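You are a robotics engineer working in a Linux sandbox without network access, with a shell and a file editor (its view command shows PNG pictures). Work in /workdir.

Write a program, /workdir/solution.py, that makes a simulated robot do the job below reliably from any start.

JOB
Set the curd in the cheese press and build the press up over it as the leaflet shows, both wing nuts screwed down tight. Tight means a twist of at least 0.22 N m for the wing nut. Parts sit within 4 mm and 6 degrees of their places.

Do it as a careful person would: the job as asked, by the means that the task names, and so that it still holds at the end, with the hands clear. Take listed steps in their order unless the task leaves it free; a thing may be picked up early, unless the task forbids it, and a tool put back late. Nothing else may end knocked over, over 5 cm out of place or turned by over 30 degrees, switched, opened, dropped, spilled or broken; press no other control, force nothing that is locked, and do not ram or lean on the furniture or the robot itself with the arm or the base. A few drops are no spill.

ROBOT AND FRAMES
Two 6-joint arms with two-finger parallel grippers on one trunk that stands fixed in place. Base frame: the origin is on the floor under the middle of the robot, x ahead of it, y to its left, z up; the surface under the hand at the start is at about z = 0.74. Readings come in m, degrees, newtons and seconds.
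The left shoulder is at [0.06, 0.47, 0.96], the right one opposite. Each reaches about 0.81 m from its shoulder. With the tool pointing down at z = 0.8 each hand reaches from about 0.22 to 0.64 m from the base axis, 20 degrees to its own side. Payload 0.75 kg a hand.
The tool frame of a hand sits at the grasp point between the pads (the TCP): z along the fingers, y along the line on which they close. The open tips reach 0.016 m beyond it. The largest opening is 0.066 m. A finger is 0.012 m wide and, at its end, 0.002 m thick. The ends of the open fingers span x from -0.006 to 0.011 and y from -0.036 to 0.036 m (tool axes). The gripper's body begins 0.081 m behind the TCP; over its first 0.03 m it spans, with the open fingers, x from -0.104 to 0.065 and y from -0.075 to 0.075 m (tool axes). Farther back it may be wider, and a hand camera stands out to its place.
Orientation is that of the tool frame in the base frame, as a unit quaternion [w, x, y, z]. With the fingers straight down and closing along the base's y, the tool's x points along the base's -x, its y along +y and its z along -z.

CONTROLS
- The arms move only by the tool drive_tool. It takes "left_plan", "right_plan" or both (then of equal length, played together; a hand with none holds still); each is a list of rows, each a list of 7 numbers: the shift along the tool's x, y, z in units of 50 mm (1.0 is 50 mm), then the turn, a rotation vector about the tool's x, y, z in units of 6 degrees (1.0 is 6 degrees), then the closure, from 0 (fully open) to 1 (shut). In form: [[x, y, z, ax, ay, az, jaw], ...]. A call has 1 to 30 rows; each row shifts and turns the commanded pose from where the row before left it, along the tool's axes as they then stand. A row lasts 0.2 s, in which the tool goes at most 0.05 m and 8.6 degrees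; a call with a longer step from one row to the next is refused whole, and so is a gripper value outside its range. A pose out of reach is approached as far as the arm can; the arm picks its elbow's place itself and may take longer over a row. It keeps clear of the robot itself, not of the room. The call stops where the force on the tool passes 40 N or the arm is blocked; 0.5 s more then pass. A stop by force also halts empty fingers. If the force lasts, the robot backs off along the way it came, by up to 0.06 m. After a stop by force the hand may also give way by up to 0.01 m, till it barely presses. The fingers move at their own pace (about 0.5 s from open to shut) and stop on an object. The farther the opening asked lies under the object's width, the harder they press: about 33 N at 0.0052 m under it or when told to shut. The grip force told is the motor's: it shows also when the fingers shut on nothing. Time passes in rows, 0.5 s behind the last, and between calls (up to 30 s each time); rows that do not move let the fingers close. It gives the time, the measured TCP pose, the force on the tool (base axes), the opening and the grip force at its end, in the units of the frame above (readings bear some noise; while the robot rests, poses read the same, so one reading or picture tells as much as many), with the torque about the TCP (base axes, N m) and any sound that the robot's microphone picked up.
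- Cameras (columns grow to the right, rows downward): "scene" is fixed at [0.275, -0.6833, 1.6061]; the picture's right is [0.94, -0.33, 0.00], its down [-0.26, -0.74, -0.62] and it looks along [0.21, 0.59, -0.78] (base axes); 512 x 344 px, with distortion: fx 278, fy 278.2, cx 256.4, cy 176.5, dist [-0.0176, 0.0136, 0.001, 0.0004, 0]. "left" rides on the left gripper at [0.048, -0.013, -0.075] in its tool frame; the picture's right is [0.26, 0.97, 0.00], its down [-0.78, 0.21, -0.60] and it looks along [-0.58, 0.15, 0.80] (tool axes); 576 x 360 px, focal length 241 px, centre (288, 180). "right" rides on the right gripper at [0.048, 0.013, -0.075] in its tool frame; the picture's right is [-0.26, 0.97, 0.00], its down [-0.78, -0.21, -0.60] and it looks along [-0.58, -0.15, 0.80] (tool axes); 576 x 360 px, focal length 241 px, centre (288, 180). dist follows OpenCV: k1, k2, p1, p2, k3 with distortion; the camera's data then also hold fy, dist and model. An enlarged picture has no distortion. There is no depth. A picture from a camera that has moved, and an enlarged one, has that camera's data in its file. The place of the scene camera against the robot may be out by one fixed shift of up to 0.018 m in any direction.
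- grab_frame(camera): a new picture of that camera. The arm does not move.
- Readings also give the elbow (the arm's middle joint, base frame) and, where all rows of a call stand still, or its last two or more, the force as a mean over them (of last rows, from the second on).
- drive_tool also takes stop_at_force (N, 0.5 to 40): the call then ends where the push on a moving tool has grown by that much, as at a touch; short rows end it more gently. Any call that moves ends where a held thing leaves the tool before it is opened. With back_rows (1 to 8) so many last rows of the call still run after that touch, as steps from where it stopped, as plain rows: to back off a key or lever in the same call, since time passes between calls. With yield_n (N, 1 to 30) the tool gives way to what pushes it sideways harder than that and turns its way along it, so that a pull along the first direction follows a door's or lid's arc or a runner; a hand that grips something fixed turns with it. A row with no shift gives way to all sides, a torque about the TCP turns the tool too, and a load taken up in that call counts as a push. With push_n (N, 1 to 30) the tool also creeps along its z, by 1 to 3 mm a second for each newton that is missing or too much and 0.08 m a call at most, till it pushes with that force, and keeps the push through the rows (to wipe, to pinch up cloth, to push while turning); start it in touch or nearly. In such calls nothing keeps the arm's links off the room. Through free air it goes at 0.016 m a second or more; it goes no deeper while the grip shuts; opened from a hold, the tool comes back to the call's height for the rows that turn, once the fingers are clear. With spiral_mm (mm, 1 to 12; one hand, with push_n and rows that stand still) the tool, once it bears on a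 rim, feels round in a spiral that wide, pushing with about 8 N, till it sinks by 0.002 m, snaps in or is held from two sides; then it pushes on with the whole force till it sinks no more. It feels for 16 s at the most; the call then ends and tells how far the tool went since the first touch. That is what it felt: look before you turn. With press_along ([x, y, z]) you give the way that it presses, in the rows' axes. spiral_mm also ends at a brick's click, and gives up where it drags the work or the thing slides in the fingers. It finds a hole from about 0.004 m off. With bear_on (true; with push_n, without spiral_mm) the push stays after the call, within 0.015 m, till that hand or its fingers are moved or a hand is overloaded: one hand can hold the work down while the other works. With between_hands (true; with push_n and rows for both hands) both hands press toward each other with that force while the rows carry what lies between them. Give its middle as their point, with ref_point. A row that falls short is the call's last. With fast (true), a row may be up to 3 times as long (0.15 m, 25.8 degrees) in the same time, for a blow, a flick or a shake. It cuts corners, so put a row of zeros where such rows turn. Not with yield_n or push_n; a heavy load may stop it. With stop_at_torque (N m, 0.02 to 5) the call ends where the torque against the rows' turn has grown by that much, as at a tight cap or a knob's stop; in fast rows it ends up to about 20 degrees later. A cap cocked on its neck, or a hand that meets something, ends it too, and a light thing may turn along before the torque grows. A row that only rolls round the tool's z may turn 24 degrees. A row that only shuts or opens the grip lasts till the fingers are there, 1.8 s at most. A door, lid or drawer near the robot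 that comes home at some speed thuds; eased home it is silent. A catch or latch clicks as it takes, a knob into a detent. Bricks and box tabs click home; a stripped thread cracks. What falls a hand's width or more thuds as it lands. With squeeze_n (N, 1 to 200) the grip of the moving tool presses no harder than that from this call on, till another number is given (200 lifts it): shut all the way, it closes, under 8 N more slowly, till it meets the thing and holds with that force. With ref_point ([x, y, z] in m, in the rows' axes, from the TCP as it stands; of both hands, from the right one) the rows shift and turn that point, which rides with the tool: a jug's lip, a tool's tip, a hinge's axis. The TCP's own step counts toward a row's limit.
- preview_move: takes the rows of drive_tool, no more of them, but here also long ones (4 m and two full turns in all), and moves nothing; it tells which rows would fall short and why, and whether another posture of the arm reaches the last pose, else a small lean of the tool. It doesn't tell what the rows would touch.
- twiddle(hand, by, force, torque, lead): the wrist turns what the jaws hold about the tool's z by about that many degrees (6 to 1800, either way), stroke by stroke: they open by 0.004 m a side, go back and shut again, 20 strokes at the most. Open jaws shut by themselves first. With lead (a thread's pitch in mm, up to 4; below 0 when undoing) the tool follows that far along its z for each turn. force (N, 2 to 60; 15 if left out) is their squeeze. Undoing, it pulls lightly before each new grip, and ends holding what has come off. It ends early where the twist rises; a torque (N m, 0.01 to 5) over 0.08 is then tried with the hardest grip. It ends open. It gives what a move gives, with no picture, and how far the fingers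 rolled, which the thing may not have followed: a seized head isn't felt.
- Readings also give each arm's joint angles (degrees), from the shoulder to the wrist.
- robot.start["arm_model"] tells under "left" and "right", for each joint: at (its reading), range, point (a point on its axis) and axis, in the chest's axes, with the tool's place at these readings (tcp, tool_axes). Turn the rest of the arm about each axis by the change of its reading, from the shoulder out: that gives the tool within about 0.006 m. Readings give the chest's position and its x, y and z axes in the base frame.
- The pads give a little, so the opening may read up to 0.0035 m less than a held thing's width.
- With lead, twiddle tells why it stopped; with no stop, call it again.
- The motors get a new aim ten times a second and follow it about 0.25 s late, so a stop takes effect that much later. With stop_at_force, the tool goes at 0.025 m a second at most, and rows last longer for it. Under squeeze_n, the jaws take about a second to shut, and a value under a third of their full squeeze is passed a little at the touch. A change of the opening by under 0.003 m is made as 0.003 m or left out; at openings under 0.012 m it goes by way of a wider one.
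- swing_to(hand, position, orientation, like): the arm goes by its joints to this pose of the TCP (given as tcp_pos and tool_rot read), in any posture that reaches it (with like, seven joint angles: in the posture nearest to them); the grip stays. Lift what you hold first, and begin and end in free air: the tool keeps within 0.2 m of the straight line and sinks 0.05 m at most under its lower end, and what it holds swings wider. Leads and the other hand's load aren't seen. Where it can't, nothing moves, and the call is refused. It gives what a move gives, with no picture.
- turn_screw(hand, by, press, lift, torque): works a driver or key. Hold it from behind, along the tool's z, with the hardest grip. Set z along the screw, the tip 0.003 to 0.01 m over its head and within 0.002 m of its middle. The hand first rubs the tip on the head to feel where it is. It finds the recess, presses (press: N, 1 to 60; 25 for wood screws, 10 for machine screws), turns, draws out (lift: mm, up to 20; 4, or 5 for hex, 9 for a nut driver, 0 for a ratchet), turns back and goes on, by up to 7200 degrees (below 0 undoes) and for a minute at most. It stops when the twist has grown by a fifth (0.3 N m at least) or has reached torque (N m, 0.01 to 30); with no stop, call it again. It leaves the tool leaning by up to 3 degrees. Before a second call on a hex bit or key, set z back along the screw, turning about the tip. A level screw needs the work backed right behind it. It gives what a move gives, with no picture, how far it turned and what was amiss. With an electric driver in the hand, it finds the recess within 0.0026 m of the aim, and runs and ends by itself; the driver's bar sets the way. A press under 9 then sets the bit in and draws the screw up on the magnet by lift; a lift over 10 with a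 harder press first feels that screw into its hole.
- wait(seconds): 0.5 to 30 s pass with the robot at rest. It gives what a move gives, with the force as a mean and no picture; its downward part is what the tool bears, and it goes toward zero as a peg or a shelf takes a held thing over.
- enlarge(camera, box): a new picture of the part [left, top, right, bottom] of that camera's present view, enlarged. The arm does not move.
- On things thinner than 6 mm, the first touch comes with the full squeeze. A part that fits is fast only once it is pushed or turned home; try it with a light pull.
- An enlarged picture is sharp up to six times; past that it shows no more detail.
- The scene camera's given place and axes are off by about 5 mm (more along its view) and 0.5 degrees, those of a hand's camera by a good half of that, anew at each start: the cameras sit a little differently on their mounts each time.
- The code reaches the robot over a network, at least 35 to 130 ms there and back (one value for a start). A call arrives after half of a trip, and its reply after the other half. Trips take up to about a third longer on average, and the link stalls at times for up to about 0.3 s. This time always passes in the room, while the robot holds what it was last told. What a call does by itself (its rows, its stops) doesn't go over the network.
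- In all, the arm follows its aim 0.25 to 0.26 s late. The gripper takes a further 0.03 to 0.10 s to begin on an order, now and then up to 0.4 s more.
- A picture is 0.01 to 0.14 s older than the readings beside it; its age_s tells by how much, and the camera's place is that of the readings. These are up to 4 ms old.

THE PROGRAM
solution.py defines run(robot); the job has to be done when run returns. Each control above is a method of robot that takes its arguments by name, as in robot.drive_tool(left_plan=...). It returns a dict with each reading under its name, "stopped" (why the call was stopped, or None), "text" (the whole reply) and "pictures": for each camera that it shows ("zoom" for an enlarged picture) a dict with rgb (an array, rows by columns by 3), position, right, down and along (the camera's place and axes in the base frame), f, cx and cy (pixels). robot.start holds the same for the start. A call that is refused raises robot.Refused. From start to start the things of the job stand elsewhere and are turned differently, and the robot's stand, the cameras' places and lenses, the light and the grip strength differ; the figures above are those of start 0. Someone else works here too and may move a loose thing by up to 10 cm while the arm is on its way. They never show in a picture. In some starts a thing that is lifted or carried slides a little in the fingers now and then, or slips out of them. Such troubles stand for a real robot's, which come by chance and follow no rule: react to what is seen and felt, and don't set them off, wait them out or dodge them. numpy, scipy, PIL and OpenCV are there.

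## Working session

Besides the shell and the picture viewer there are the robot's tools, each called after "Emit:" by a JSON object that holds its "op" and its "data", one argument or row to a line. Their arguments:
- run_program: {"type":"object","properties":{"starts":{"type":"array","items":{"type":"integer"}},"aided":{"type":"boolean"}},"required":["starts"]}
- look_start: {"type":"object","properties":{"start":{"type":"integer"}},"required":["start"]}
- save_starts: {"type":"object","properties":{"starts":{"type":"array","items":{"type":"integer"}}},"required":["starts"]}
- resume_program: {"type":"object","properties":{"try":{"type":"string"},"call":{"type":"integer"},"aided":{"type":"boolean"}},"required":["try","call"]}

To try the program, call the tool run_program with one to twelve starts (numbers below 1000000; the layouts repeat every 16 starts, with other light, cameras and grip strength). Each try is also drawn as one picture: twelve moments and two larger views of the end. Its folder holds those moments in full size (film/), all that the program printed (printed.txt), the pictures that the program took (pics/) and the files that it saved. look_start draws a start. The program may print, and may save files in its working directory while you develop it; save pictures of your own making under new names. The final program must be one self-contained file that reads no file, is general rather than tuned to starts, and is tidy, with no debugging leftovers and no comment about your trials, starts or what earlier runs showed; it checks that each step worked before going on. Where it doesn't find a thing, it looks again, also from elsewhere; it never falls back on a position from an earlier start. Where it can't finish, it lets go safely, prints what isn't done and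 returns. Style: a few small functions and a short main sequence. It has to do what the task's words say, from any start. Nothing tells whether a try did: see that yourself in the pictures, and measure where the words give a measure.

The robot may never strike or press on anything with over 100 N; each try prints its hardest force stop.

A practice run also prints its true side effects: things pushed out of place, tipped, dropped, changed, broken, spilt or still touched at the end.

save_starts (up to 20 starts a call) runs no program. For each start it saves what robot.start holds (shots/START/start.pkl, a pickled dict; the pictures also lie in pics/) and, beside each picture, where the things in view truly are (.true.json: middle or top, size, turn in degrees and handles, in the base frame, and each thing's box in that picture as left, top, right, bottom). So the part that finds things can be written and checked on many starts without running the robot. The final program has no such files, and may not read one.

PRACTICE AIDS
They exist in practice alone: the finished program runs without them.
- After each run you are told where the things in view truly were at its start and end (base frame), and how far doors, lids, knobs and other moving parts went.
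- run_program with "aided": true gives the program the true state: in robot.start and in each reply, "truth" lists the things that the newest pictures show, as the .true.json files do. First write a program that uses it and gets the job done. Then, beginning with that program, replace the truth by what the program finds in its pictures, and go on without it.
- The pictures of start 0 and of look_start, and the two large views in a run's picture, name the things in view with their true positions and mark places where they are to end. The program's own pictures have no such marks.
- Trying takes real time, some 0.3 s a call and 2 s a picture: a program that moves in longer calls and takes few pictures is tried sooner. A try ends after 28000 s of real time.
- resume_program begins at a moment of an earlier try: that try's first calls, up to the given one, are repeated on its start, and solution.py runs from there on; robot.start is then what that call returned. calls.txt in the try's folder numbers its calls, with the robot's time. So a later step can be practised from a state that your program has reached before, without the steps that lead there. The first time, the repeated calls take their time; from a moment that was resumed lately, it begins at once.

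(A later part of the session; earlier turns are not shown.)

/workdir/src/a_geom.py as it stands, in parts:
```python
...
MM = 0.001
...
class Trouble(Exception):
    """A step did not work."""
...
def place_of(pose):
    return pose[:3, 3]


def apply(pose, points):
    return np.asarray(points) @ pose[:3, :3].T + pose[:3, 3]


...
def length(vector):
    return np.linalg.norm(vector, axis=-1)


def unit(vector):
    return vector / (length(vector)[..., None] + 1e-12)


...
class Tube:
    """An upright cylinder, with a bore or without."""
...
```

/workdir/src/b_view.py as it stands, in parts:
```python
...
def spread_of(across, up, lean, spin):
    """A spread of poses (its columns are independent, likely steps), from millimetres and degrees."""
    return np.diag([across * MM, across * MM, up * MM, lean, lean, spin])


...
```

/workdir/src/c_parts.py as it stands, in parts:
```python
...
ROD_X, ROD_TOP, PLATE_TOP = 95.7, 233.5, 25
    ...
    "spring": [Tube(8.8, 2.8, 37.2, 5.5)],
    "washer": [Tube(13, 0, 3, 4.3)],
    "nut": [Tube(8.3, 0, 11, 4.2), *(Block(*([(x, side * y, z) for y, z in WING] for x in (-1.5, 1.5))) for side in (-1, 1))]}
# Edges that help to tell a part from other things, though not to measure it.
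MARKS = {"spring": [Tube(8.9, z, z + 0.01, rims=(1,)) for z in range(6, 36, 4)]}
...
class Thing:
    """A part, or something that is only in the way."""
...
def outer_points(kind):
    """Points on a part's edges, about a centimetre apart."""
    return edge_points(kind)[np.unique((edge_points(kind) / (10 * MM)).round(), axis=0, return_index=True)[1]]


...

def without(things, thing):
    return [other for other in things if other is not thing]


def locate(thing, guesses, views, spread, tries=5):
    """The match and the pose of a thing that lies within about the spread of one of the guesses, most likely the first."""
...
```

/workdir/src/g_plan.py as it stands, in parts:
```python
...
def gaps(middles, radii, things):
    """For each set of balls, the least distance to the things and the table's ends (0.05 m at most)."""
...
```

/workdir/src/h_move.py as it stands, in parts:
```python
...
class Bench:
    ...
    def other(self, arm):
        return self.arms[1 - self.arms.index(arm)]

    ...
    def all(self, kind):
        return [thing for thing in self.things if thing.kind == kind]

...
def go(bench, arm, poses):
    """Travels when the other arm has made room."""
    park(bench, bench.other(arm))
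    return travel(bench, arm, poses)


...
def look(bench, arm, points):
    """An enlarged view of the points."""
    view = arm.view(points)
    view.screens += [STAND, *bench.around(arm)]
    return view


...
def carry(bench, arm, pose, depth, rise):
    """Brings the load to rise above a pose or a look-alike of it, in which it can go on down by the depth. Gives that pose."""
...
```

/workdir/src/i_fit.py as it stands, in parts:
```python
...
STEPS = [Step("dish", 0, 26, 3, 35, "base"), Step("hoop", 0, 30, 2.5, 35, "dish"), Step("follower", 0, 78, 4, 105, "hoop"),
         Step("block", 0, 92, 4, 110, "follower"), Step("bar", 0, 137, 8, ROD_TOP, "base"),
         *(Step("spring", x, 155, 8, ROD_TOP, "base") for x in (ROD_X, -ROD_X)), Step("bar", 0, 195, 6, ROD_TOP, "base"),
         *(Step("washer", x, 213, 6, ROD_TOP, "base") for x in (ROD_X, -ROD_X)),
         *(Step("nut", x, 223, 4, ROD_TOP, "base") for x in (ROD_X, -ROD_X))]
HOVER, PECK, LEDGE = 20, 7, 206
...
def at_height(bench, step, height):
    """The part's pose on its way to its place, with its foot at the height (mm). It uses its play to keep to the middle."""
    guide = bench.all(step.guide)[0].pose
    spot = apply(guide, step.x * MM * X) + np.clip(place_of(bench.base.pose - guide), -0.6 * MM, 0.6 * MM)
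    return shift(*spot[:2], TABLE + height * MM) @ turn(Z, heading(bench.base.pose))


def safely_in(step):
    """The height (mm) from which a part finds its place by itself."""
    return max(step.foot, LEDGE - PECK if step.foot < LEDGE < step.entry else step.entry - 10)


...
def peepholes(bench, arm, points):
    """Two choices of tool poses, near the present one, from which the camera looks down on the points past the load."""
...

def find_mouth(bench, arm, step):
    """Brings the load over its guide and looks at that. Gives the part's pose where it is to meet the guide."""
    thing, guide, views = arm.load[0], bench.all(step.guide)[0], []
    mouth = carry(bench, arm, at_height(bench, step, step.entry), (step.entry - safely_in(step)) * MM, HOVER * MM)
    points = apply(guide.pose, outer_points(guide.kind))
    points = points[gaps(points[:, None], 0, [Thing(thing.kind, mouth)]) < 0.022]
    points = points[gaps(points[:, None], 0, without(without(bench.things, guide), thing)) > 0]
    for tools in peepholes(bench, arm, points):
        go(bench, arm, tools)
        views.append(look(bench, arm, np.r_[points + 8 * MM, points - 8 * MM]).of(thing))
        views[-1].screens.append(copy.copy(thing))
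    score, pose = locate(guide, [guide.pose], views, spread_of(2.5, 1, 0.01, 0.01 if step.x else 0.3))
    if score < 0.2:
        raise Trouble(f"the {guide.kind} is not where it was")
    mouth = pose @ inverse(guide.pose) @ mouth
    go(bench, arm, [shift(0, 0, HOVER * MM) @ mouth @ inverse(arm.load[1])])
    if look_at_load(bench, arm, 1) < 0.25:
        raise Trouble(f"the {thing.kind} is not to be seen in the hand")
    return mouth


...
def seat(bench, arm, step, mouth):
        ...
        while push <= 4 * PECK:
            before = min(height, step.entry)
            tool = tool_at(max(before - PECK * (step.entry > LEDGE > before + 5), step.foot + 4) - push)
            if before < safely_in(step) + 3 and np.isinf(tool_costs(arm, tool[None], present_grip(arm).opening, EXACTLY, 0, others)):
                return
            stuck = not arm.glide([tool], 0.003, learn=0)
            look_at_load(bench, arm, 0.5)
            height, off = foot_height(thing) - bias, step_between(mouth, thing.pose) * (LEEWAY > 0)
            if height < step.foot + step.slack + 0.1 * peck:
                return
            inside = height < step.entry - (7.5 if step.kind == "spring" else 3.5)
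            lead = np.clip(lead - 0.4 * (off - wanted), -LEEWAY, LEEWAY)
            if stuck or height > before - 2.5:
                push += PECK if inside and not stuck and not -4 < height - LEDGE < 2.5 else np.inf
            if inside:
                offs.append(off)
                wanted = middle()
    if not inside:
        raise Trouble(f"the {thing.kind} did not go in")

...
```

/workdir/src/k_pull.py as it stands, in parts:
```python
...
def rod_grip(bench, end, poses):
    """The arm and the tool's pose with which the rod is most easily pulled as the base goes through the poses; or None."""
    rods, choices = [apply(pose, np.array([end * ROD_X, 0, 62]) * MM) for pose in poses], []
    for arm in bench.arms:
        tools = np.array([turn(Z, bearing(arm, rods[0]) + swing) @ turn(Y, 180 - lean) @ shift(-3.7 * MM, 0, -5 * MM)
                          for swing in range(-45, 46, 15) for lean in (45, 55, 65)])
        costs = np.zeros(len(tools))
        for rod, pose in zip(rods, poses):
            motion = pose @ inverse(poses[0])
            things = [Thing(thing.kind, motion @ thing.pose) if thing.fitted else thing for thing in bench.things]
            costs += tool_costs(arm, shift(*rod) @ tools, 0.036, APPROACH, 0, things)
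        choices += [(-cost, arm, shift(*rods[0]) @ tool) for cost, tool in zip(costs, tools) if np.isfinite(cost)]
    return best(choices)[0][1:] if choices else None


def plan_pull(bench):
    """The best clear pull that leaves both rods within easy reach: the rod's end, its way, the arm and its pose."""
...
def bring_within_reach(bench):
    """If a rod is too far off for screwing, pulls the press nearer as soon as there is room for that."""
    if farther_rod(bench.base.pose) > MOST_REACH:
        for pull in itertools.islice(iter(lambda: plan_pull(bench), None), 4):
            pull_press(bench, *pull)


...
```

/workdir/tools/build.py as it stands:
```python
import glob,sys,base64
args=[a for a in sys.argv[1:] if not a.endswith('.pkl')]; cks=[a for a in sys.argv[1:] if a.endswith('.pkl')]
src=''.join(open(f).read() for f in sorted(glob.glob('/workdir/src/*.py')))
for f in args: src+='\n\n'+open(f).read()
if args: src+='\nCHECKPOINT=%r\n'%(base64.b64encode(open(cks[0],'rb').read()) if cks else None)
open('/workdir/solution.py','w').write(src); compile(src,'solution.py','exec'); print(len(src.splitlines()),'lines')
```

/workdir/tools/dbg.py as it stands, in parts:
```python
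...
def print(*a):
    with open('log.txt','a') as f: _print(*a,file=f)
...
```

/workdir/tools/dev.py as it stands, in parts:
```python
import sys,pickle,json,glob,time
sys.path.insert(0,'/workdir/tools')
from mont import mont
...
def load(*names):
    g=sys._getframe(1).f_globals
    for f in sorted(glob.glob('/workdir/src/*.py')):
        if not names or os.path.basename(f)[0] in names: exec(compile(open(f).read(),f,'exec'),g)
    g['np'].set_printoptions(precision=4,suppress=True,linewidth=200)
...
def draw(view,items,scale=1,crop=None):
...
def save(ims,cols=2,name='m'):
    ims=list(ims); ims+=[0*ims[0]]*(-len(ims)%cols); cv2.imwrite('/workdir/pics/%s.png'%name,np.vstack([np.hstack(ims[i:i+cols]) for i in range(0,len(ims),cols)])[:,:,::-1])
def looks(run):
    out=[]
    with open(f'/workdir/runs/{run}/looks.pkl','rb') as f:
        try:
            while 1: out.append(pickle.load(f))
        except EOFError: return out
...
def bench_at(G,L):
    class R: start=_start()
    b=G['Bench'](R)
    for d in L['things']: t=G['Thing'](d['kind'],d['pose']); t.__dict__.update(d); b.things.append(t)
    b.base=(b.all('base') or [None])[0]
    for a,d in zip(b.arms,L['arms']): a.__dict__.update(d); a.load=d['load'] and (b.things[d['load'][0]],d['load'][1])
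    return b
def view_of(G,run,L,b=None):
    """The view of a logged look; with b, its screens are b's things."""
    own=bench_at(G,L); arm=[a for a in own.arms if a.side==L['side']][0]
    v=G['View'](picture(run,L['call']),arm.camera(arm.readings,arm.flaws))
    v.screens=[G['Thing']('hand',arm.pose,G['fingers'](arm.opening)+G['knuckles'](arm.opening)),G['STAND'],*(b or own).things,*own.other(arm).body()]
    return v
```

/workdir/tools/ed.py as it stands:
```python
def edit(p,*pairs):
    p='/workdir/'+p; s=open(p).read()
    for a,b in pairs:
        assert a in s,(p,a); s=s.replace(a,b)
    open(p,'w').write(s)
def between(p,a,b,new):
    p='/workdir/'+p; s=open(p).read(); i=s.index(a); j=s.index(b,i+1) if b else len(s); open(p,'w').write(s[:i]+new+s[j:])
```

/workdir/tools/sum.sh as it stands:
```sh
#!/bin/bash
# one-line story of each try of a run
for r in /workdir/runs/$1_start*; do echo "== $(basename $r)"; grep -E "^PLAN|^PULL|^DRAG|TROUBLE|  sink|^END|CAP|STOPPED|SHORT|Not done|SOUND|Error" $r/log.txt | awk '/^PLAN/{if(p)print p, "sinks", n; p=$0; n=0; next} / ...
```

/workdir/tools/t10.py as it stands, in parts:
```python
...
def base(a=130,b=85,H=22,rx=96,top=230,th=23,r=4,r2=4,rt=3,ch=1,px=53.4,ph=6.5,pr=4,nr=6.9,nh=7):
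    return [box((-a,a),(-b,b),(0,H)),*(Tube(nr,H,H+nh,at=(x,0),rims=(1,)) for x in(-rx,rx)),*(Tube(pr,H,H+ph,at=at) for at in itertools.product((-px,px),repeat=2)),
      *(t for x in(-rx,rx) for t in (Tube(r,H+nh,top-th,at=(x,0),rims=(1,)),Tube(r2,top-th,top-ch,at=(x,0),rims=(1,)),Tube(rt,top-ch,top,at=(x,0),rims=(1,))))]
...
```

```bash
cd /workdir && cat > /tmp/e1.py <<'EOF'
import sys; sys.path.insert(0,'/workdir/tools')
from ed import *
edit('src/c_parts.py',('''    "washer": [Tube(13, 0, 3, 4.3)],
''','''    "washer": [Tube(13, 0, 3, 4.3)],
    "rod's end": [Tube(13, 213, 216), Tube(4, 216, ROD_TOP - 1, rims=(1,)), Tube(3.2, ROD_TOP - 1, ROD_TOP, rims=(1,))],
'''))
between('src/i_fit.py','def find_mouth','    score, pose = locate(guide','''def find_mouth(bench, arm, step):
    """Brings the load over its guide and looks at that; a nut's guide is the rod's end together with the washer on it.
    Gives the part's pose where it is to meet the guide."""
    thing, guide, kinds, views = arm.load[0], bench.all(step.guide)[0], {step.kind, step.guide}, []
    if step.kind == "nut":
        guide, kinds = Thing("rod's end", at_height(bench, step, 0)), {"washer", *kinds}
    mouth = carry(bench, arm, at_height(bench, step, step.entry), (step.entry - safely_in(step)) * MM, HOVER * MM)
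    points = apply(guide.pose, outer_points(guide.kind))
    points = points[gaps(points[:, None], 0, [Thing(thing.kind, mouth)]) < 0.022]
    points = points[gaps(points[:, None], 0, [other for other in bench.things if other.kind not in kinds]) > 0]
    for tools in peepholes(bench, arm, points):
        go(bench, arm, tools)
        views.append(look(bench, arm, np.r_[points + 8 * MM, points - 8 * MM]))
        views[-1].screens = [copy.copy(thing), *(screen for screen in views[-1].screens if screen.kind not in kinds)]
''')
EOF
python3 /tmp/e1.py; sed -n '/^def find_mouth/,/^def holding_at/p' src/i_fit.py
cat > tools/t31.py <<'EOF'
# replay of the nuts' mouth fits with the washer as a landmark
import sys; sys.path.insert(0,'/workdir/tools')
from dev import *
load(); G=globals(); np.set_printoptions(precision=1,suppress=True,linewidth=200); ims=[]
for run in sorted(os.path.basename(p) for r in('038','042') for p in glob.glob('/workdir/runs/%s_start*'%r)):
    LL=looks(run); idx=[k for k,L in enumerate(LL) if L['by'][-1]=='find_mouth']
    for k in idx:
        if k+1 not in idx: continue
        views=[]
        for L in LL[k:k+2]:
            b=bench_at(G,L); arm=[a for a in b.arms if a.side==L['side']][0]; t=arm.load[0]
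            if t.kind!='nut': break
            v=view_of(G,run,L,b); views.append(v)
        if len(views)<2: continue
        step=min(STEPS[-2:],key=lambda s:length(place_of(at_height(b,s,230)-t.pose)))
        s0,p0=locate(Thing('base',b.base.pose),[b.base.pose],[(lambda w:(setattr(w,'screens',[s for s in w.screens if s.kind!='base']),w)[1])(copy.copy(v)) for v in views],spread_of(2.5,1,.01,.01))
        for v in views: v.screens=[s for s in v.screens if s.kind not in('base','washer')]
        g=Thing("rod's end",at_height(b,step,0)); s1,p1=locate(g,[g.pose],views,spread_of(2.5,1,.01,.01))
        # where the nut was believed to be when it was in
        last=None
        for L in LL[k+2:]:
            if 'seat' in L['by']: last=L
            elif 'find_mouth' not in L['by']: break
        ref=None
        if last: bb=bench_at(G,last); a=[a for a in bb.arms if a.side==last['side']][0]; ref=(place_of(a.load[0].pose-g.pose)*1e3)[:2]
        print(run,LL[k]['call'],'old %.2f'%s0,place_of(p0-b.base.pose)*1e3,'new %.2f'%s1,place_of(p1-g.pose)*1e3,'nut in at',ref,flush=True)
        if s0<.27: ims+=[cv2.resize(draw(v,[(g.solids,p1)]),(432,270)) for v in views]
save(ims[:12],4)
EOF
cd tools; OMP_NUM_THREADS=1 python3 t31.py
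```

```text
def find_mouth(bench, arm, step):
    """Brings the load over its guide and looks at that; a nut's guide is the rod's end together with the washer on it.
    Gives the part's pose where it is to meet the guide."""
    thing, guide, kinds, views = arm.load[0], bench.all(step.guide)[0], {step.kind, step.guide}, []
    if step.kind == "nut":
        guide, kinds = Thing("rod's end", at_height(bench, step, 0)), {"washer", *kinds}
    mouth = carry(bench, arm, at_height(bench, step, step.entry), (step.entry - safely_in(step)) * MM, HOVER * MM)
    points = apply(guide.pose, outer_points(guide.kind))
    points = points[gaps(points[:, None], 0, [Thing(thing.kind, mouth)]) < 0.022]
    points = points[gaps(points[:, None], 0, [other for other in bench.things if other.kind not in kinds]) > 0]
    for tools in peepholes(bench, arm, points):
        go(bench, arm, tools)
        views.append(look(bench, arm, np.r_[points + 8 * MM, points - 8 * MM]))
        views[-1].screens = [copy.copy(thing), *(screen for screen in views[-1].screens if screen.kind not in kinds)]
    score, pose = locate(guide, [guide.pose], views, spread_of(2.5, 1, 0.01, 0.01 if step.x else 0.3))
    if score < 0.2:
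        raise Trouble(f"the {guide.kind} is not where it was")
    mouth = pose @ inverse(guide.pose) @ mouth
    go(bench, arm, [shift(0, 0, HOVER * MM) @ mouth @ inverse(arm.load[1])])
    if look_at_load(bench, arm, 1) < 0.25:
        raise Trouble(f"the {thing.kind} is not to be seen in the hand")
    return mouth


def holding_at(arm, pose):
038_start35 699 old 0.39 [-3.2 -1.  -1.5] new 0.40 [-3.1 -0.9 -0.1] nut in at [-3.6 -1.1]
038_start35 735 old 0.50 [ 0.6  1.2 -0.1] new 0.45 [ 0.2  1.6 -0.1] nut in at [1.6 0.5]
038_start36 663 old 0.38 [ 3.2 -2.3 -1.7] new 0.43 [ 2.8 -2.4  2.1] nut in at [ 3.  -1.6]
038_start36 699 old 0.42 [ 0.8 -2.4 -0.2] new 0.39 [ 0.4 -2.5  0.5] nut in at [ 0.6 -2. ]
038_start39 838 old 0.28 [-1.6 -1.1  0.3] new 0.41 [-2.3 -1.9 -0.4] nut in at [-1.8 -1.4]
038_start39 872 old 0.42 [-0.3 -1.   0.3] new 0.36 [-0.7 -0.9  1. ] nut in at [-0.1 -1. ]
038_start50 625 old 0.26 [-2.2 -2.   0.3] new 0.37 [-2.3 -1.9 -0.7] nut in at None
038_start50 660 old 0.33 [-3.3 -2.  -0.4] new 0.39 [-2.6 -2.1 -0.5] nut in at [-2.3 -1.3]
038_start50 717 old 0.40 [-0.1 -1.4  0.8] new 0.44 [ 0.  -1.8  1. ] nut in at [ 0.3 -1.3]
042_start38 721 old 0.17 [-2.3 -1.4 -2.3] new 0.28 [-3.3 -1.3 -0.3] nut in at None
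042_start38 753 old 0.16 [ 2.8 -2.4 -0.2] new 0.34 [-2.5 -3.  -0.1] nut in at None
042_start38 785 old 0.36 [-3.  -2.9 -2.2] new 0.39 [-3.  -2.9 -0. ] nut in at [-2.3 -3. ]
042_start38 829 old 0.45 [-0.8 -0.8  0.1] new 0.54 [-0.9 -0.8  0.9] nut in at [-0.7 -1.1]
042_start42 713 old 0.40 [-2.5 -2.3 -0.7] new 0.39 [-2.7 -1.8 -0.1] nut in at [-1.2 -0.7]
042_start42 834 old 0.51 [ 0.5  0.2 -0. ] new 0.40 [ 0.3 -0.3  0.8] nut in at [0.2 0.5]
042_start43 603 old 0.39 [0.4 0.2 0.7] new 0.43 [ 0.3 -0.6  1.6] nut in at [ 0.2 -0.2]
042_start43 635 old 0.35 [-3.3  0.3 -0.1] new 0.41 [-2.5  0.6  0.1] nut in at [-3.3  0.6]
042_start46 985 old 0.18 [ 2.5 -0.8  0.9] new 0.28 [ 1.8 -1.2  0. ] nut in at None
042_start46 1019 old 0.50 [0.9 2.3 0.8] new 0.48 [0.4 2.1 1.2] nut in at [1.  1.9]
042_start46 1054 old 0.47 [-0.2 -3.5  0.6] new 0.49 [-0.3 -3.2  1.6] nut in at [-0.5 -2.7]
042_start49 662 old 0.50 [-0.4 -1.9 -0.2] new 0.49 [-0.1 -2.2  0.5] nut in at [-0.9 -2.7]
042_start49 700 old 0.53 [-0.5  0.3 -0.1] new 0.43 [-0.5  0.4 -0.2] nut in at [-0.6  0.4]
```

View /workdir/pics/m.png

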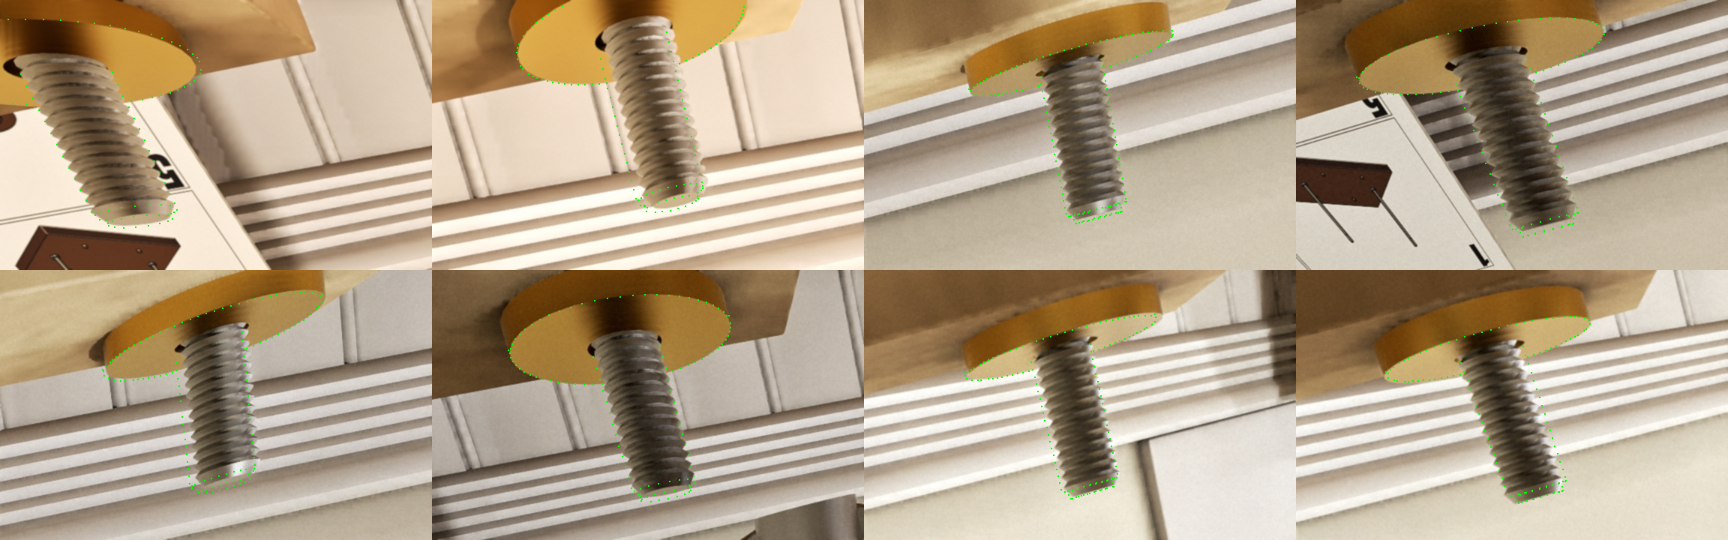

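```bash
cd /workdir && cat > /tmp/e2.py <<'EOF'
import sys; sys.path.insert(0,'/workdir/tools')
from ed import *
edit('src/i_fit.py',
('''    thing, guide, kinds, views = arm.load[0], bench.all(step.guide)[0], {step.kind, step.guide}, []
    if step.kind == "nut":
        guide, kinds = Thing("rod's end", at_height(bench, step, 0)), {"washer", *kinds}
''','''    thing, guide, views = arm.load[0], bench.all(step.guide)[0], []
    ignored = [thing, guide]
    if step.kind == "nut":
        guide, ignored = Thing("rod's end", at_height(bench, step, 0)), ignored + bench.all("washer")
'''),
('[other for other in bench.things if other.kind not in kinds]) > 0]','without(bench.things, *ignored)) > 0]'),
('[copy.copy(thing), *(screen for screen in views[-1].screens if screen.kind not in kinds)]','[copy.copy(thing), *without(views[-1].screens, *ignored)]'),
('''            inside = height < step.entry - (7.5 if step.kind == "spring" else 3.5)
''','''            inside = height < step.entry - (14 if step.kind == "spring" else 3.5)
'''),
('''            if height < step.foot + step.slack + 0.1 * peck:
                return
''','''            if height < step.entry - 14 and length(off[:2]) > 8 * MM:
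                raise Trouble(f"the {thing.kind} went down beside its guide")
            if height < step.foot + step.slack + 0.1 * peck:
                return
'''))
edit('src/c_parts.py',('''def without(things, thing):
    return [other for other in things if other is not thing]''','''def without(things, *others):
    return [thing for thing in things if thing not in others]'''))
edit('src/k_pull.py',
('''    """The arm and the tool's pose with which the rod is most easily pulled as the base goes through the poses; or None."""''',
'''    """The arm and the tool's pose with which the rod is most easily pulled as the base goes through the poses; or None.
    It is best for a finger to push the rod, as friction hardly holds it."""'''),
('''        costs = np.zeros(len(tools))
''','''        costs = 2 * len(poses) * (1 - abs(tools[:, :3, 1] @ unit(rods[-1] - rods[0])))
'''),
('lambda: plan_pull(bench), None), 4)','lambda: plan_pull(bench), None), 6)'))
EOF
python3 /tmp/e2.py; grep -n "without(" src/*.py | cut -c1-170; cat tools/t7.py | head -50
```

```text
src/c_parts.py:84:def without(things, *others):
src/g_plan.py:46:    things = [STAND, *without(things, arm.load and arm.load[0])]
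src/g_plan.py:160:    rises, press = np.arange(LIFT, 0.2, 0.01), [other for other in without(things, thing) if other.fitted]
src/g_plan.py:172:    kind, grips, others = thing.kind, GRIPS[thing.kind], without(things, thing)
src/h_move.py:101:    tools = vantages(arm, points_on(first), without(bench.around(arm), first), (near, near + 0.25), (35, 85), 6)
src/h_move.py:112:    around = bench.things if pose is thing.pose else without(bench.things, thing)
src/h_survey.py:50:    others = [other for other in without(bench.things, thing) if not (thing.fitted and other.fitted)]
src/i_fit.py:63:    points = points[gaps(points[:, None], 0, without(bench.things, *ignored)) > 0]
src/i_fit.py:67:        views[-1].screens = [copy.copy(thing), *without(views[-1].screens, *ignored)]
src/i_fit.py:95:    others, height = without(bench.things, thing), min(foot_height(thing), step.entry)
src/i_fit.py:128:    others, openings = without(bench.things, arm.load[0]), np.minimum(arm.opening + np.array([0.03, 0.02]), 0.066)
src/k_pull.py:88:    others, drags = without(bench.things, bar), []
src/z_main.py:10:        for pose in resting_places(thing.kind, without(bench.things, thing)):
# offline planner check: python3 tools/t7.py N...
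from fake import *
load(); exec(open('/workdir/tools/aid.py').read())
class V:
    def __init__(s): s.screens=[]; s.camera=np.eye(4)
    def of(s,t): return s
def examine(bench,thing): views_of(bench,thing); return True
Arm.view=lambda s,p=None:V(); locate=lambda thing,guesses,*a,**k:(1,guesses[0])
_take=take; _seat=seat; _find=find_mouth
def take(bench,arm,t,grip):
    global line
    line+='%s%d'%(arm.side[0].upper(),round(180-tilt(grip.pose))); og=arm.grip
    def gr(o,**k): robot.width=grip.width-.001 if o==0 else None; og(o,**k)
    arm.grip=gr
    try: _take(bench,arm,t,grip)
    finally: del arm.grip
    line+='(e%d) '%arm.angles[2]
def find_mouth(bench,arm,step):
    global line
    m=_find(bench,arm,step); line+='[e%d] '%arm.angles[2]; return m
def check_seat(bench,thing,step):
    views_of(bench,thing,bench.base); thing.pose=at_height(bench,step,step.foot); thing.fitted=True
play=lambda a:np.zeros(6)
def setup(n,move=None):
    global robot
    robot=Fake(n,globals()); bench=Bench(robot); bench.keep_above(TALLEST); withdraw(bench); bench.keep_above(0)
    bench.things=true_things(truth(n)); bench.base=bench.all('base')[0]; bench.base.fitted=True; bench.base.pose=on_table(bench.base.pose)
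    return bench
if __name__=='__main__':
  for n in map(int,sys.argv[1:]):
    t0=time.time(); line=f'{n}: '; bench=setup(n)
    line+='far %.3f '%farther_rod(bench.base.pose)
    for step in STEPS:
        c=[t for t in bench.things if t.kind==step.kind and not t.fitted]
        if not c: continue
        line+=step.kind+':'; robot.width=None
        try:
            fit_part(bench,step); p=bench.base.pose; bring_within_reach(bench)
            if p is not bench.base.pose: line+='PULL(%.3f %.3f %.0f) '%(*place_of(bench.base.pose)[:2],heading(bench.base.pose))
        except ZeroDivisionError: pass
        except Trouble as e:
            line+='X(%s) '%str(e)[-22:]; c[0].fitted=True; c[0].pose=at_height(bench,step,step.foot)
            for t in c: t.lost=False
            for arm in bench.arms: arm.load=None; arm.__dict__.pop('grip',None)
            withdraw(bench)
    for x in(ROD_X,-ROD_X):
        r=spanner_arm(bench.arms,apply(bench.base.pose,np.array([x,0,223])*MM)); line+='span:%s '%(r and (r[0].side[0],r[1]),)
    print(line,robot.calls,robot.rows,round(time.time()-t0),flush=True)
```

```bash
cd /workdir && cat > /tmp/e3.py <<'EOF'
import sys; sys.path.insert(0,'/workdir/tools')
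from ed import *
edit('src/i_fit.py',
('''            if height < step.entry - 14 and length(off[:2]) > 8 * MM:
                raise Trouble(f"the {thing.kind} went down beside its guide")
''',''),
('''            lead = np.clip(lead - 0.4''','''            if inside and step.kind == "spring" and length(off[:2]) > 8 * MM:
                raise Trouble("the spring went down beside its rod")
            lead = np.clip(lead - 0.4'''))
EOF
python3 /tmp/e3.py; cd tools; export OMP_NUM_THREADS=1; (timeout 550 python3 t7.py 7 12 > /tmp/a.txt 2>&1 &); timeout 550 python3 t7.py 14 15 > /tmp/b.txt 2>&1; sleep 20; cat /tmp/a.txt /tmp/b.txt
```

```text
7: far 0.587 dish:L0(e109) [e44] hoop:L40(e37) [e74] follower:L10(e108) [e41] block:L10(e133) [e39] bar:L20(e36) [e44] spring:R30(e55) [e49] spring:R40(e51) L10(e70) [e47] bar:R40(e121) [e35] washer:R20(e81) [e40] washer:R0(e51) L0(e57) [e35] nut:R40(e77) [e69] span:('r', 15) span:('l', 0)  266 2135 33
12: far 0.722 dish:L20(e97) [e46] hoop:L20(e54) [e36] follower:L30(e78) [e39] PULL(0.424 0.241 -40) block:L0(e71) [e81] bar:R0(e72) L0(e42) [e68] spring:R20(e74) L10(e49) [e44] bar:R0(e123) L10(e49) [e78] washer:R0(e79) R0(e84) L0(e44) [e31] washer:L0(e49) [e92] nut:R50(e70) L10(e59) [e47] nut:L60(e85) [e87] span:('l', 0) span:('l', 0)  331 2554 41
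14: far 0.676 dish:L0(e121) [e51] hoop:L20(e85) [e40] PULL(0.461 0.036 -18) follower:L10(e79) [e37] PULL(0.421 0.239 -58) block:L0(e137) [e81] bar:R0(e102) L10(e62) [e78] spring:L10(e71) [e48] spring:L10(e81) [e79] bar:R20(e108) L0(e75) [e68] washer:R0(e73) R60(e86) [e27] washer:L0(e57) [e90] nut:R90(e49) R80(e89) [e36] nut:L50(e94) [e81] span:('l', 0) span:('l', 0)  389 3082 50
15: far 0.563 dish:L0(e102) [e42] hoop:L40(e34) [e60] follower:L20(e56) [e36] block:L20(e94) [e34] bar:R40(e71) [e44] spring:R40(e32) [e77] spring:L20(e57) [e41] bar:R40(e87) [e44] washer:R10(e77) [e37] washer:R50(e63) [e38] nut:R50(e111) [e85] nut:R90(e70) R50(e72) [e36] span:('r', 4) span:('l', 8)  277 2293 34
```

```bash
cd /workdir && python3 tools/build.py tools/dbg.py
```

```text
2113 lines
```

Emit:
{"op": "run_program", "data": {
  "starts": [53,47,60,73,62,61],
  "aided": true
}}

```text
start 53: the program ran to its end; ended at 2428 s after 1192 calls; force stops 0; side effects: none; picture: runs/043_start53/film.png
truly, at the start (base frame, m): press base middle [0.424, 0.018, 0.857], turned -88.0 degrees; whey dish middle [0.303, 0.245, 0.752], turned -90.0 degrees; curd hoop middle [0.554, 0.229, 0.777], turned -97.0 degrees; round follower middle [0.509, 0.378, 0.756], turned 179.0 degrees; pusher block middle [0.303, 0.407, 0.762], turned -141.0 degrees; cross bar middle [0.249, -0.256, 0.749], turned 110.0 degrees; coil spring middle [0.24, 0.002, 0.76], turned 114.0 degrees; coil spring middle [0.551, -0.268, 0.76], turned 60.0 degrees; cross bar middle [0.353, -0.301, 0.749], turned -88.0 degrees; brass washer middle [0.49, -0.305, 0.757], turned -90.0 degrees; brass washer middle [0.49, -0.36, 0.757], turned -90.0 degrees; wing nut middle [0.511, -0.189, 0.756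], turned -140.0 degrees; wing nut middle [0.549, -0.407, 0.748], turned -112.0 degrees; press parts board middle [0.465, -0.285, 0.751], turned -90.0 degrees
truly, at the end (base frame, m): press base middle [0.423, 0.019, 0.857], turned -90.0 degrees; whey dish middle [0.425, 0.019, 0.778], turned -137.0 degrees; curd hoop middle [0.424, 0.018, 0.806], turned -171.0 degrees; round follower middle [0.426, 0.017, 0.833], turned 134.0 degrees; pusher block middle [0.426, 0.017, 0.853], turned 98.0 degrees; cross bar middle [0.422, 0.019, 0.885], turned 90.0 degrees; coil spring middle [0.422, 0.114, 0.913], turned 157.0 degrees; coil spring middle [0.423, -0.076, 0.914], turned 68.0 degrees; cross bar middle [0.422, 0.018, 0.943], turned 90.0 degrees; brass washer middle [0.422, 0.114, 0.952], turned -120.0 degrees; brass washer middle [0.423, -0.076, 0.954], turned -45.0 degrees; wing nut middle [0.423, 0.114, 0.964], turned 64.0 degrees; wing nut middle [0.423, -0.076, 0.966], turned 150.0 degrees

start 47: the program ran to its end; ended at 1188 s after 413 calls; force stops 0; side effects: none; picture: runs/043_start47/film.png
truly, at the start (base frame, m): press base middle [0.473, -0.001, 0.857], turned -94.0 degrees; whey dish middle [0.372, 0.24, 0.752], turned -81.0 degrees; curd hoop middle [0.688, 0.126, 0.777], turned -81.0 degrees; round follower middle [0.638, 0.302, 0.756], turned 177.0 degrees; pusher block middle [0.536, 0.501, 0.762], turned 128.0 degrees; cross bar middle [0.298, -0.19, 0.749], turned 81.0 degrees; coil spring middle [0.305, -0.008, 0.76], turned -39.0 degrees; coil spring middle [0.6, -0.041, 0.76], turned -48.0 degrees; cross bar middle [0.399, -0.312, 0.749], turned -83.0 degrees; brass washer middle [0.545, -0.308,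 0.757], turned -81.0 degrees; brass washer middle [0.554, -0.363, 0.757], turned -81.0 degrees; wing nut middle [0.549, -0.414, 0.748], turned -59.0 degrees; wing nut middle [0.476, -0.315, 0.756], turned -105.0 degrees; press parts board middle [0.517, -0.292, 0.751], turned -81.0 degrees; leaflet middle [0.757, -0.24, 0.873], turned -84.0 degrees
truly, at the end (base frame, m): press base middle [0.473, -0.001, 0.857], turned -94.0 degrees; whey dish middle [0.471, -0.001, 0.778], turned -165.0 degrees; curd hoop middle [0.723, 0.119, 0.777], turned -65.0 degrees; round follower middle [0.638, 0.302, 0.756], turned 177.0 degrees; pusher block middle [0.536, 0.501, 0.762], turned 128.0 degrees; cross bar middle [0.298, -0.19, 0.749], turned 81.0 degrees; coil spring middle [0.305, -0.008, 0.76], turned -39.0 degrees; coil spring middle [0.6, -0.041, 0.76], turned -48.0 degrees; cross bar middle [0.399, -0.312, 0.749], turned -83.0 degrees; brass washer middle [0.545, -0.308, 0.757], turned -81.0 degrees; brass washer middle [0.554, -0.363, 0.757], turned -81.0 degrees; wing nut middle [0.549, -0.414, 0.748], turned -59.0 degrees; wing nut middle [0.476, -0.315, 0.756], turned -105.0 degrees

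start 60: the program ran to its end; ended at 1920 s after 1013 calls; force stops 0; side effects: cheese washer1 is still touched; picture: runs/043_start60/film.png
truly, at the start (base frame, m): press base middle [0.548, 0.032, 0.857], turned 7.0 degrees; whey dish middle [0.28, 0.254, 0.752], turned -88.0 degrees; curd hoop middle [0.501, 0.22, 0.777], turned 18.0 degrees; round follower middle [0.416, 0.411, 0.756], turned -43.0 degrees; pusher block middle [0.23, 0.009, 0.762], turned -117.0 degrees; cross bar middle [0.396, -0.117, 0.749], turned -3.0 degrees; coil spring middle [0.466, -0.455, 0.76], turned 24.0 degrees; cross bar middle [0.317, -0.351, 0.749], turned 79.0 degrees; brass washer middle [0.49, -0.305, 0.757], turned -90.0 degrees; brass washer middle [0.49, -0.36, 0.757], turned -90.0 degrees; wing nut middle [0.327, 0.045, 0.748], turned 160.0 degrees; wing nut middle [0.407, -0.425, 0.748], turned 110.0 degrees; press parts board middle [0.465, -0.285, 0.751], turned -90.0 degrees; leaflet middle [0.711, -0.334, 0.873], turned -88.0 degrees
truly, at the end (base frame, m): press base middle [0.513, 0.079, 0.857], turned -14.0 degrees; whey dish middle [0.513, 0.079, 0.778], turned 121.0 degrees; curd hoop middle [0.512, 0.08, 0.807], turned -119.0 degrees; round follower middle [0.51, 0.08, 0.834], turned 60.0 degrees; pusher block middle [0.511, 0.08, 0.854], turned 123.0 degrees; cross bar middle [0.513, 0.079, 0.887], turned -14.0 degrees; coil spring middle [0.422, 0.103, 0.924], turned -98.0 degrees; coil spring middle [0.605, 0.055, 0.909], turned 128.0 degrees; cross bar middle [0.513, 0.079, 0.946], turned -15.0 degrees; brass washer middle [0.49, -0.305, 0.757], turned -90.0 degrees; brass washer middle [0.553, 0.007, 0.906], turned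 -159.0 degrees; wing nut middle [0.327, 0.045, 0.748], turned 160.0 degrees; wing nut middle [0.407, -0.425, 0.748], turned 110.0 degrees; press parts board middle [0.465, -0.285, 0.751], turned -90.0 degrees; leaflet middle [0.711, -0.334, 0.873], turned -88.0 degrees

start 73: the program ran to its end; ended at 2926 s after 1360 calls; force stops 0; side effects: none; picture: runs/043_start73/film.png
truly, at the start (base frame, m): press base middle [0.358, -0.09, 0.857], turned -97.0 degrees; whey dish middle [0.336, 0.141, 0.752], turned -88.0 degrees; curd hoop middle [0.569, 0.178, 0.777], turned 17.0 degrees; round follower middle [0.323, 0.324, 0.756], turned -149.0 degrees; pusher block middle [0.567, 0.06, 0.762], turned -168.0 degrees; cross bar middle [0.232, -0.419, 0.749], turned -91.0 degrees; coil spring middle [0.506, -0.293, 0.76], turned 95.0 degrees; coil spring middle [0.409, -0.534, 0.76], turned 14.0 degrees; cross bar middle [0.304, -0.427, 0.749], turned -90.0 degrees; brass washer middle [0.436, -0.398, 0.757], turned -90.0 degrees; brass washer middle [0.436, -0.453, 0.757], turned -90.0 degrees; wing nut middle [0.352, -0.5, 0.748], turned -91.0 degrees; wing nut middle [0.383, -0.396, 0.756], turned 176.0 degrees; press parts board middle [0.411, -0.378, 0.751], turned -90.0 degrees; leaflet middle [0.651, -0.388, 0.873], turned -97.0 degrees
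truly, at the end (base frame, m): press base middle [0.317, -0.091, 0.857], turned -115.0 degrees; whey dish middle [0.318, -0.092, 0.778], turned -158.0 degrees; curd hoop middle [0.319, -0.093, 0.807], turned -54.0 degrees; round follower middle [0.32, -0.091, 0.833], turned -71.0 degrees; pusher block middle [0.32, -0.091, 0.854], turned -100.0 degrees; cross bar middle [0.316, -0.092, 0.943], turned -115.0 degrees; coil spring middle [0.358, -0.005, 0.914], turned -64.0 degrees; coil spring middle [0.276, -0.177, 0.914], turned 46.0 degrees; cross bar middle [0.317, -0.091, 0.885], turned -116.0 degrees; brass washer middle [0.358, -0.006, 0.954], turned 33.0 degrees; wing nut middle [0.276, -0.177, 0.966], turned 143.0 degrees; wing nut middle [0.358, -0.005, 0.966], turned 107.0 degrees

start 62: the program ran to its end; ended at 1525 s after 803 calls; force stops 0; side effects: none; picture: runs/043_start62/film.png
truly, at the start (base frame, m): press base middle [0.461, 0.036, 0.857], turned -18.0 degrees; whey dish middle [0.301, 0.331, 0.752], turned -85.0 degrees; curd hoop middle [0.528, 0.253, 0.777], turned -78.0 degrees; round follower middle [0.555, 0.509, 0.756], turned -15.0 degrees; pusher block middle [0.27, 0.514, 0.762], turned -178.0 degrees; cross bar middle [0.268, -0.269, 0.749], turned 77.0 degrees; coil spring middle [0.263, 0.105, 0.76], turned 65.0 degrees; coil spring middle [0.262, -0.014, 0.76], turned 138.0 degrees; cross bar middle [0.36, -0.24, 0.749], turned -90.0 degrees; brass washer middle [0.49, -0.255, 0.757], turned -90.0 degrees; brass washer middle [0.49, -0.31, 0.757], turned -90.0 degrees; wing nut middle [0.408, -0.242, 0.748], turned 49.0 degrees; wing nut middle [0.549, -0.157, 0.748], turned 179.0 degrees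; press parts board middle [0.465, -0.235, 0.751], turned -90.0 degrees; leaflet middle [0.743, -0.216, 0.873], turned -91.0 degrees
truly, at the end (base frame, m): press base middle [0.373, 0.194, 0.857], turned -44.0 degrees; whey dish middle [0.372, 0.195, 0.778], turned 83.0 degrees; curd hoop middle [0.373, 0.195, 0.807], turned -108.0 degrees; round follower middle [0.373, 0.196, 0.834], turned -10.0 degrees; pusher block middle [0.374, 0.196, 0.854], turned 148.0 degrees; cross bar middle [0.373, 0.195, 0.944], turned -44.0 degrees; coil spring middle [0.304, 0.26, 0.915], turned 71.0 degrees; coil spring middle [0.442, 0.129, 0.915], turned 158.0 degrees; cross bar middle [0.374, 0.194, 0.886], turned -44.0 degrees; brass washer middle [0.305, 0.26, 0.954], turned -22.0 degrees; brass washer middle [0.441, 0.128, 0.954], turned -161.0 degrees; wing nut middle [0.408, -0.242, 0.748], turned 49.0 degrees; wing nut middle [0.549, -0.157, 0.748], turned 179.0 degrees

start 61: the program ran to its end; ended at 4854 s after 1952 calls; force stops 0; side effects: none; picture: runs/043_start61/film.png
truly, at the start (base frame, m): press base middle [0.382, -0.022, 0.857], turned 92.0 degrees; whey dish middle [0.314, 0.249, 0.752], turned -97.0 degrees; curd hoop middle [0.643, 0.228, 0.777], turned 32.0 degrees; round follower middle [0.645, 0.44, 0.756], turned -75.0 degrees; pusher block middle [0.329, 0.476, 0.762], turned -19.0 degrees; cross bar middle [0.329, -0.331, 0.749], turned -79.0 degrees; coil spring middle [0.511, 0.032, 0.76], turned 87.0 degrees; coil spring middle [0.445, -0.331, 0.757], turned -43.0 degrees; cross bar middle [0.409, -0.3, 0.749], turned -92.0 degrees; brass washer middle [0.54, -0.305, 0.757], turned -90.0 degrees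; brass washer middle [0.54, -0.36, 0.757], turned -90.0 degrees; wing nut middle [0.573, 0.04, 0.748], turned -146.0 degrees; wing nut middle [0.485, -0.402, 0.751], turned 120.0 degrees; press parts board middle [0.515, -0.285, 0.751], turned -90.0 degrees; leaflet middle [0.724, -0.365, 0.873], turned -104.0 degrees
truly, at the end (base frame, m): press base middle [0.382, -0.022, 0.857], turned 92.0 degrees; whey dish middle [0.381, -0.023, 0.778], turned -135.0 degrees; curd hoop middle [0.381, -0.024, 0.807], turned -9.0 degrees; round follower middle [0.382, -0.024, 0.834], turned -134.0 degrees; pusher block middle [0.382, -0.023, 0.854], turned -22.0 degrees; cross bar middle [0.382, -0.023, 0.944], turned 92.0 degrees; coil spring middle [0.378, 0.072, 0.915], turned -167.0 degrees; cross bar middle [0.382, -0.022, 0.886], turned 92.0 degrees; brass washer middle [0.378, 0.073, 0.954], turned -26.0 degrees; brass washer middle [0.386, -0.116, 0.954], turned -21.0 degrees; wing nut middle [0.378, 0.073, 0.973], turned 122.0 degrees; wing nut middle [0.246, -0.166, 0.751], turned -142.0 degrees
```

```bash
cd /workdir; bash tools/sum.sh 043; tail -n 3 runs/043_start*/printed.txt
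```

```text
== 043_start47
dish l0 1;hoop l40 0;!the hoop is not to be seen in the hand @224;!the hoop lies where no hand can take it to its place @304;!the hoop lies where no hand can take it to its place @321;!the hoop lies where no hand can take it to its place @338;!the hoop lies where no hand can take it to its place @357;!the hoop lies where no hand can take it to its place @374;!the hoop lies where no hand can take it to its place @392;!the hoop lies where no hand can take it to its place @410;Not done from fitting a hoop on: the hoop lies where no hand can take it to its place.;END [413] t 1121;

== 043_start53
dish l0 2;hoop l0 1;follower l10 4;block l10 5;bar r40 8;spring l0 22;spring r10 25;!the spring went down beside its rod @558;spring r10 14;bar r30 5;washer r50 2;washer r10 3;nut r90 via 0;nut r90 via 0;nut r50 3;nut r50 2; STOP@1115 the held thing lef; STOP@1139 the held thing lef; STOP@1147 the torque grew by; STOP@1149 the held thing lef; STOP@1165 the torque grew by; STOP@1168 the held thing lef; STOP@1184 the torque grew by;END [1192] t 2750;

== 043_start60
dish l20 1;hoop l20 1;follower l30 4;PULL; STOP@328 the held thing lef;PULL; STOP@344 the held thing lef;block l20 2;!the block does not sit in its place @385;!the block does not sit in its place @399;block l20 0; STOP@414 the held thing lef;!the block slipped out of the fingers @414;block l20 2;bar r0 via 0;bar l20 14;spring r20 via 0;spring r30 via 0;spring l50 0; STOP@602 the held thing lef; SOUND@602;!the spring slipped out of the fingers @602;spring r70 10;spring l10 11;bar r0 via 0; STOP@753 the held thing lef;!the bar slipped out of the fingers @753;bar r10 via 0;bar l20 6;washer r60 30;!the washer did not go in @1004;!there is no room to put the washer down @1005;!there is no room to put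 the washer down @1006;!there is no room to put the washer down @1007;!there is no room to put the washer down @1008;!there is no room to put the washer down @1009;!there is no room to put the washer down @1010;!there is no room to put the washer down @1011;Not done from fitting a washer on: there is no room to put the washer down.;!there is no room to put the washer down @1012;END [1013] t 1959;

== 043_start61
dish l0 1;hoop l20 1;follower l10 5;block l10 3;bar r20 38;!the bar does not sit in its place @498;bar r20 5;spring l20 9;spring r40 0;!the spring was missed by the fingers @596;spring r50 9;bar r20 34;washer r30 2;washer r0 3;nut l50 1;nut r90 via 0;nut r90 via 0;nut r60 0; STOP@1016 the held thing lef; SOUND@1016;!the nut slipped out of the fingers @1016;!a nut is not to be found @1198;nut r90 via 0;!the nut is not where it was @1343;!a nut is not to be found @1519;!a nut is not to be found @1654;!a nut is not to be found @1794; SHORT call 1796 left hand out of reach, approached as far as the arm can: row 1 (row 1: the arm is stretched; short by 0.008 m and 1.0 degrees);!the left arm was stopped on its way @1796;!a nut is not to be found @1949;Not done from fitting a nut on: a nut is not to be found.;END [1952] t 4676;

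== 043_start62
dish l0 2;hoop l10 1;PULL; STOP@259 the held thing lef;PULL; STOP@275 the held thing lef;PULL; STOP@290 the held thing lef;PULL;follower l0 4;block l0 0; STOP@360 the held thing lef;!the block slipped out of the fingers @360;block l0 3;bar r0 via 0;bar l20 12;spring l10 10;spring l0 13;bar r30 via 0;bar l0 5;washer r0 via 0;washer l0 2;washer r50 9;!the right arm cannot go straight there @786; STOP@787 the held thing lef;!the washer slipped out of the fingers @787; SHORT call 789 right hand out of reach, approached as far as the arm can: row 1 (row 1: joint 4, 6 at its end (1 is at the shoulder); short by 0.002 m and 7.0 degrees); SHORT call 790 right hand out of reach, approached as far as the arm can: row 4 (row 4: joint 4, 6 at its end (1 is at the shoulder); short by 0.019 m and 3.0 degrees);!the right arm was stopped on its way @790; SHORT call 792 right hand out of reach, approached as far as the arm can: row 2 (row 2: joint 4, 6 at its end (1 is at the shoulder); short by 0.02 m and 3.0 degrees);!the right arm was stopped on its way @792; SHORT call 794 right hand out of reach, approached as far as the arm can: row 1 (row 1: joint 4, 6 at its end (1 is at the shoulder); short by 0.012 m and 2.0 degrees);!the right arm was stopped on its way @794; SHORT call 796 right hand out of reach, approached as far as the arm can: row 4 (row 4: joint 4, 6 at its end (1 is at the shoulder); short by 0.022 m and 4.0 degrees);!the right arm was stopped on its way @796; SHORT call 797 right hand out of reach, approached as far as the arm can: row 1 (row 1: joint 4, 6 at its end (1 is at the shoulder); short by 0.004 m and 2.0 degrees); SHORT call 798 right hand out of reach, approached as far as the arm can: row 1 (row 1: joint 4, 6 at its end (1 is at the shoulder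); short by 0.021 m and 3.0 degrees);!the right arm was stopped on its way @798; SHORT call 799 right hand out of reach, approached as far as the arm can: row 1 (row 1: joint 4, 6 at its end (1 is at the shoulder); short by 0.004 m and 2.0 degrees); SHORT call 800 right hand out of reach, approached as far as the arm can: row 1 (row 1: joint 4, 6 at its end (1 is at the shoulder); short by 0.024 m and 4.0 degre

== 043_start73
dish l10 2;hoop l20 1;follower l20 4;block l40 0; STOP@318 the held thing lef; SOUND@318;!the block slipped out of the fingers @318;!a block is not to be found @434;block r30 3;bar r0 15;spring r20 10;spring r10 11;bar r10 via 0;bar r0 14;washer r20 2;washer r0 2;nut r60 2;nut r70 0;!the nut was missed by the fingers @928;nut r60 0;!the nut was missed by the fingers @958;nut r90 via 0;nut r70 2; STOP@1266 the held thing lef; STOP@1277 the torque grew by;!the base is not where it was @1288; STOP@1306 the torque grew by; STOP@1308 the held thing lef; STOP@1326 the held thing lef; STOP@1333 the torque grew by; STOP@1336 the held thing lef; STOP@1352 the torque grew by; STOP@1354 the held thing lef;END [1360] t 3072;

==> runs/043_start47/printed.txt <==

==> runs/043_start53/printed.txt <==

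==> runs/043_start60/printed.txt <==

==> runs/043_start61/printed.txt <==

==> runs/043_start62/printed.txt <==

==> runs/043_start73/printed.txt <==
```

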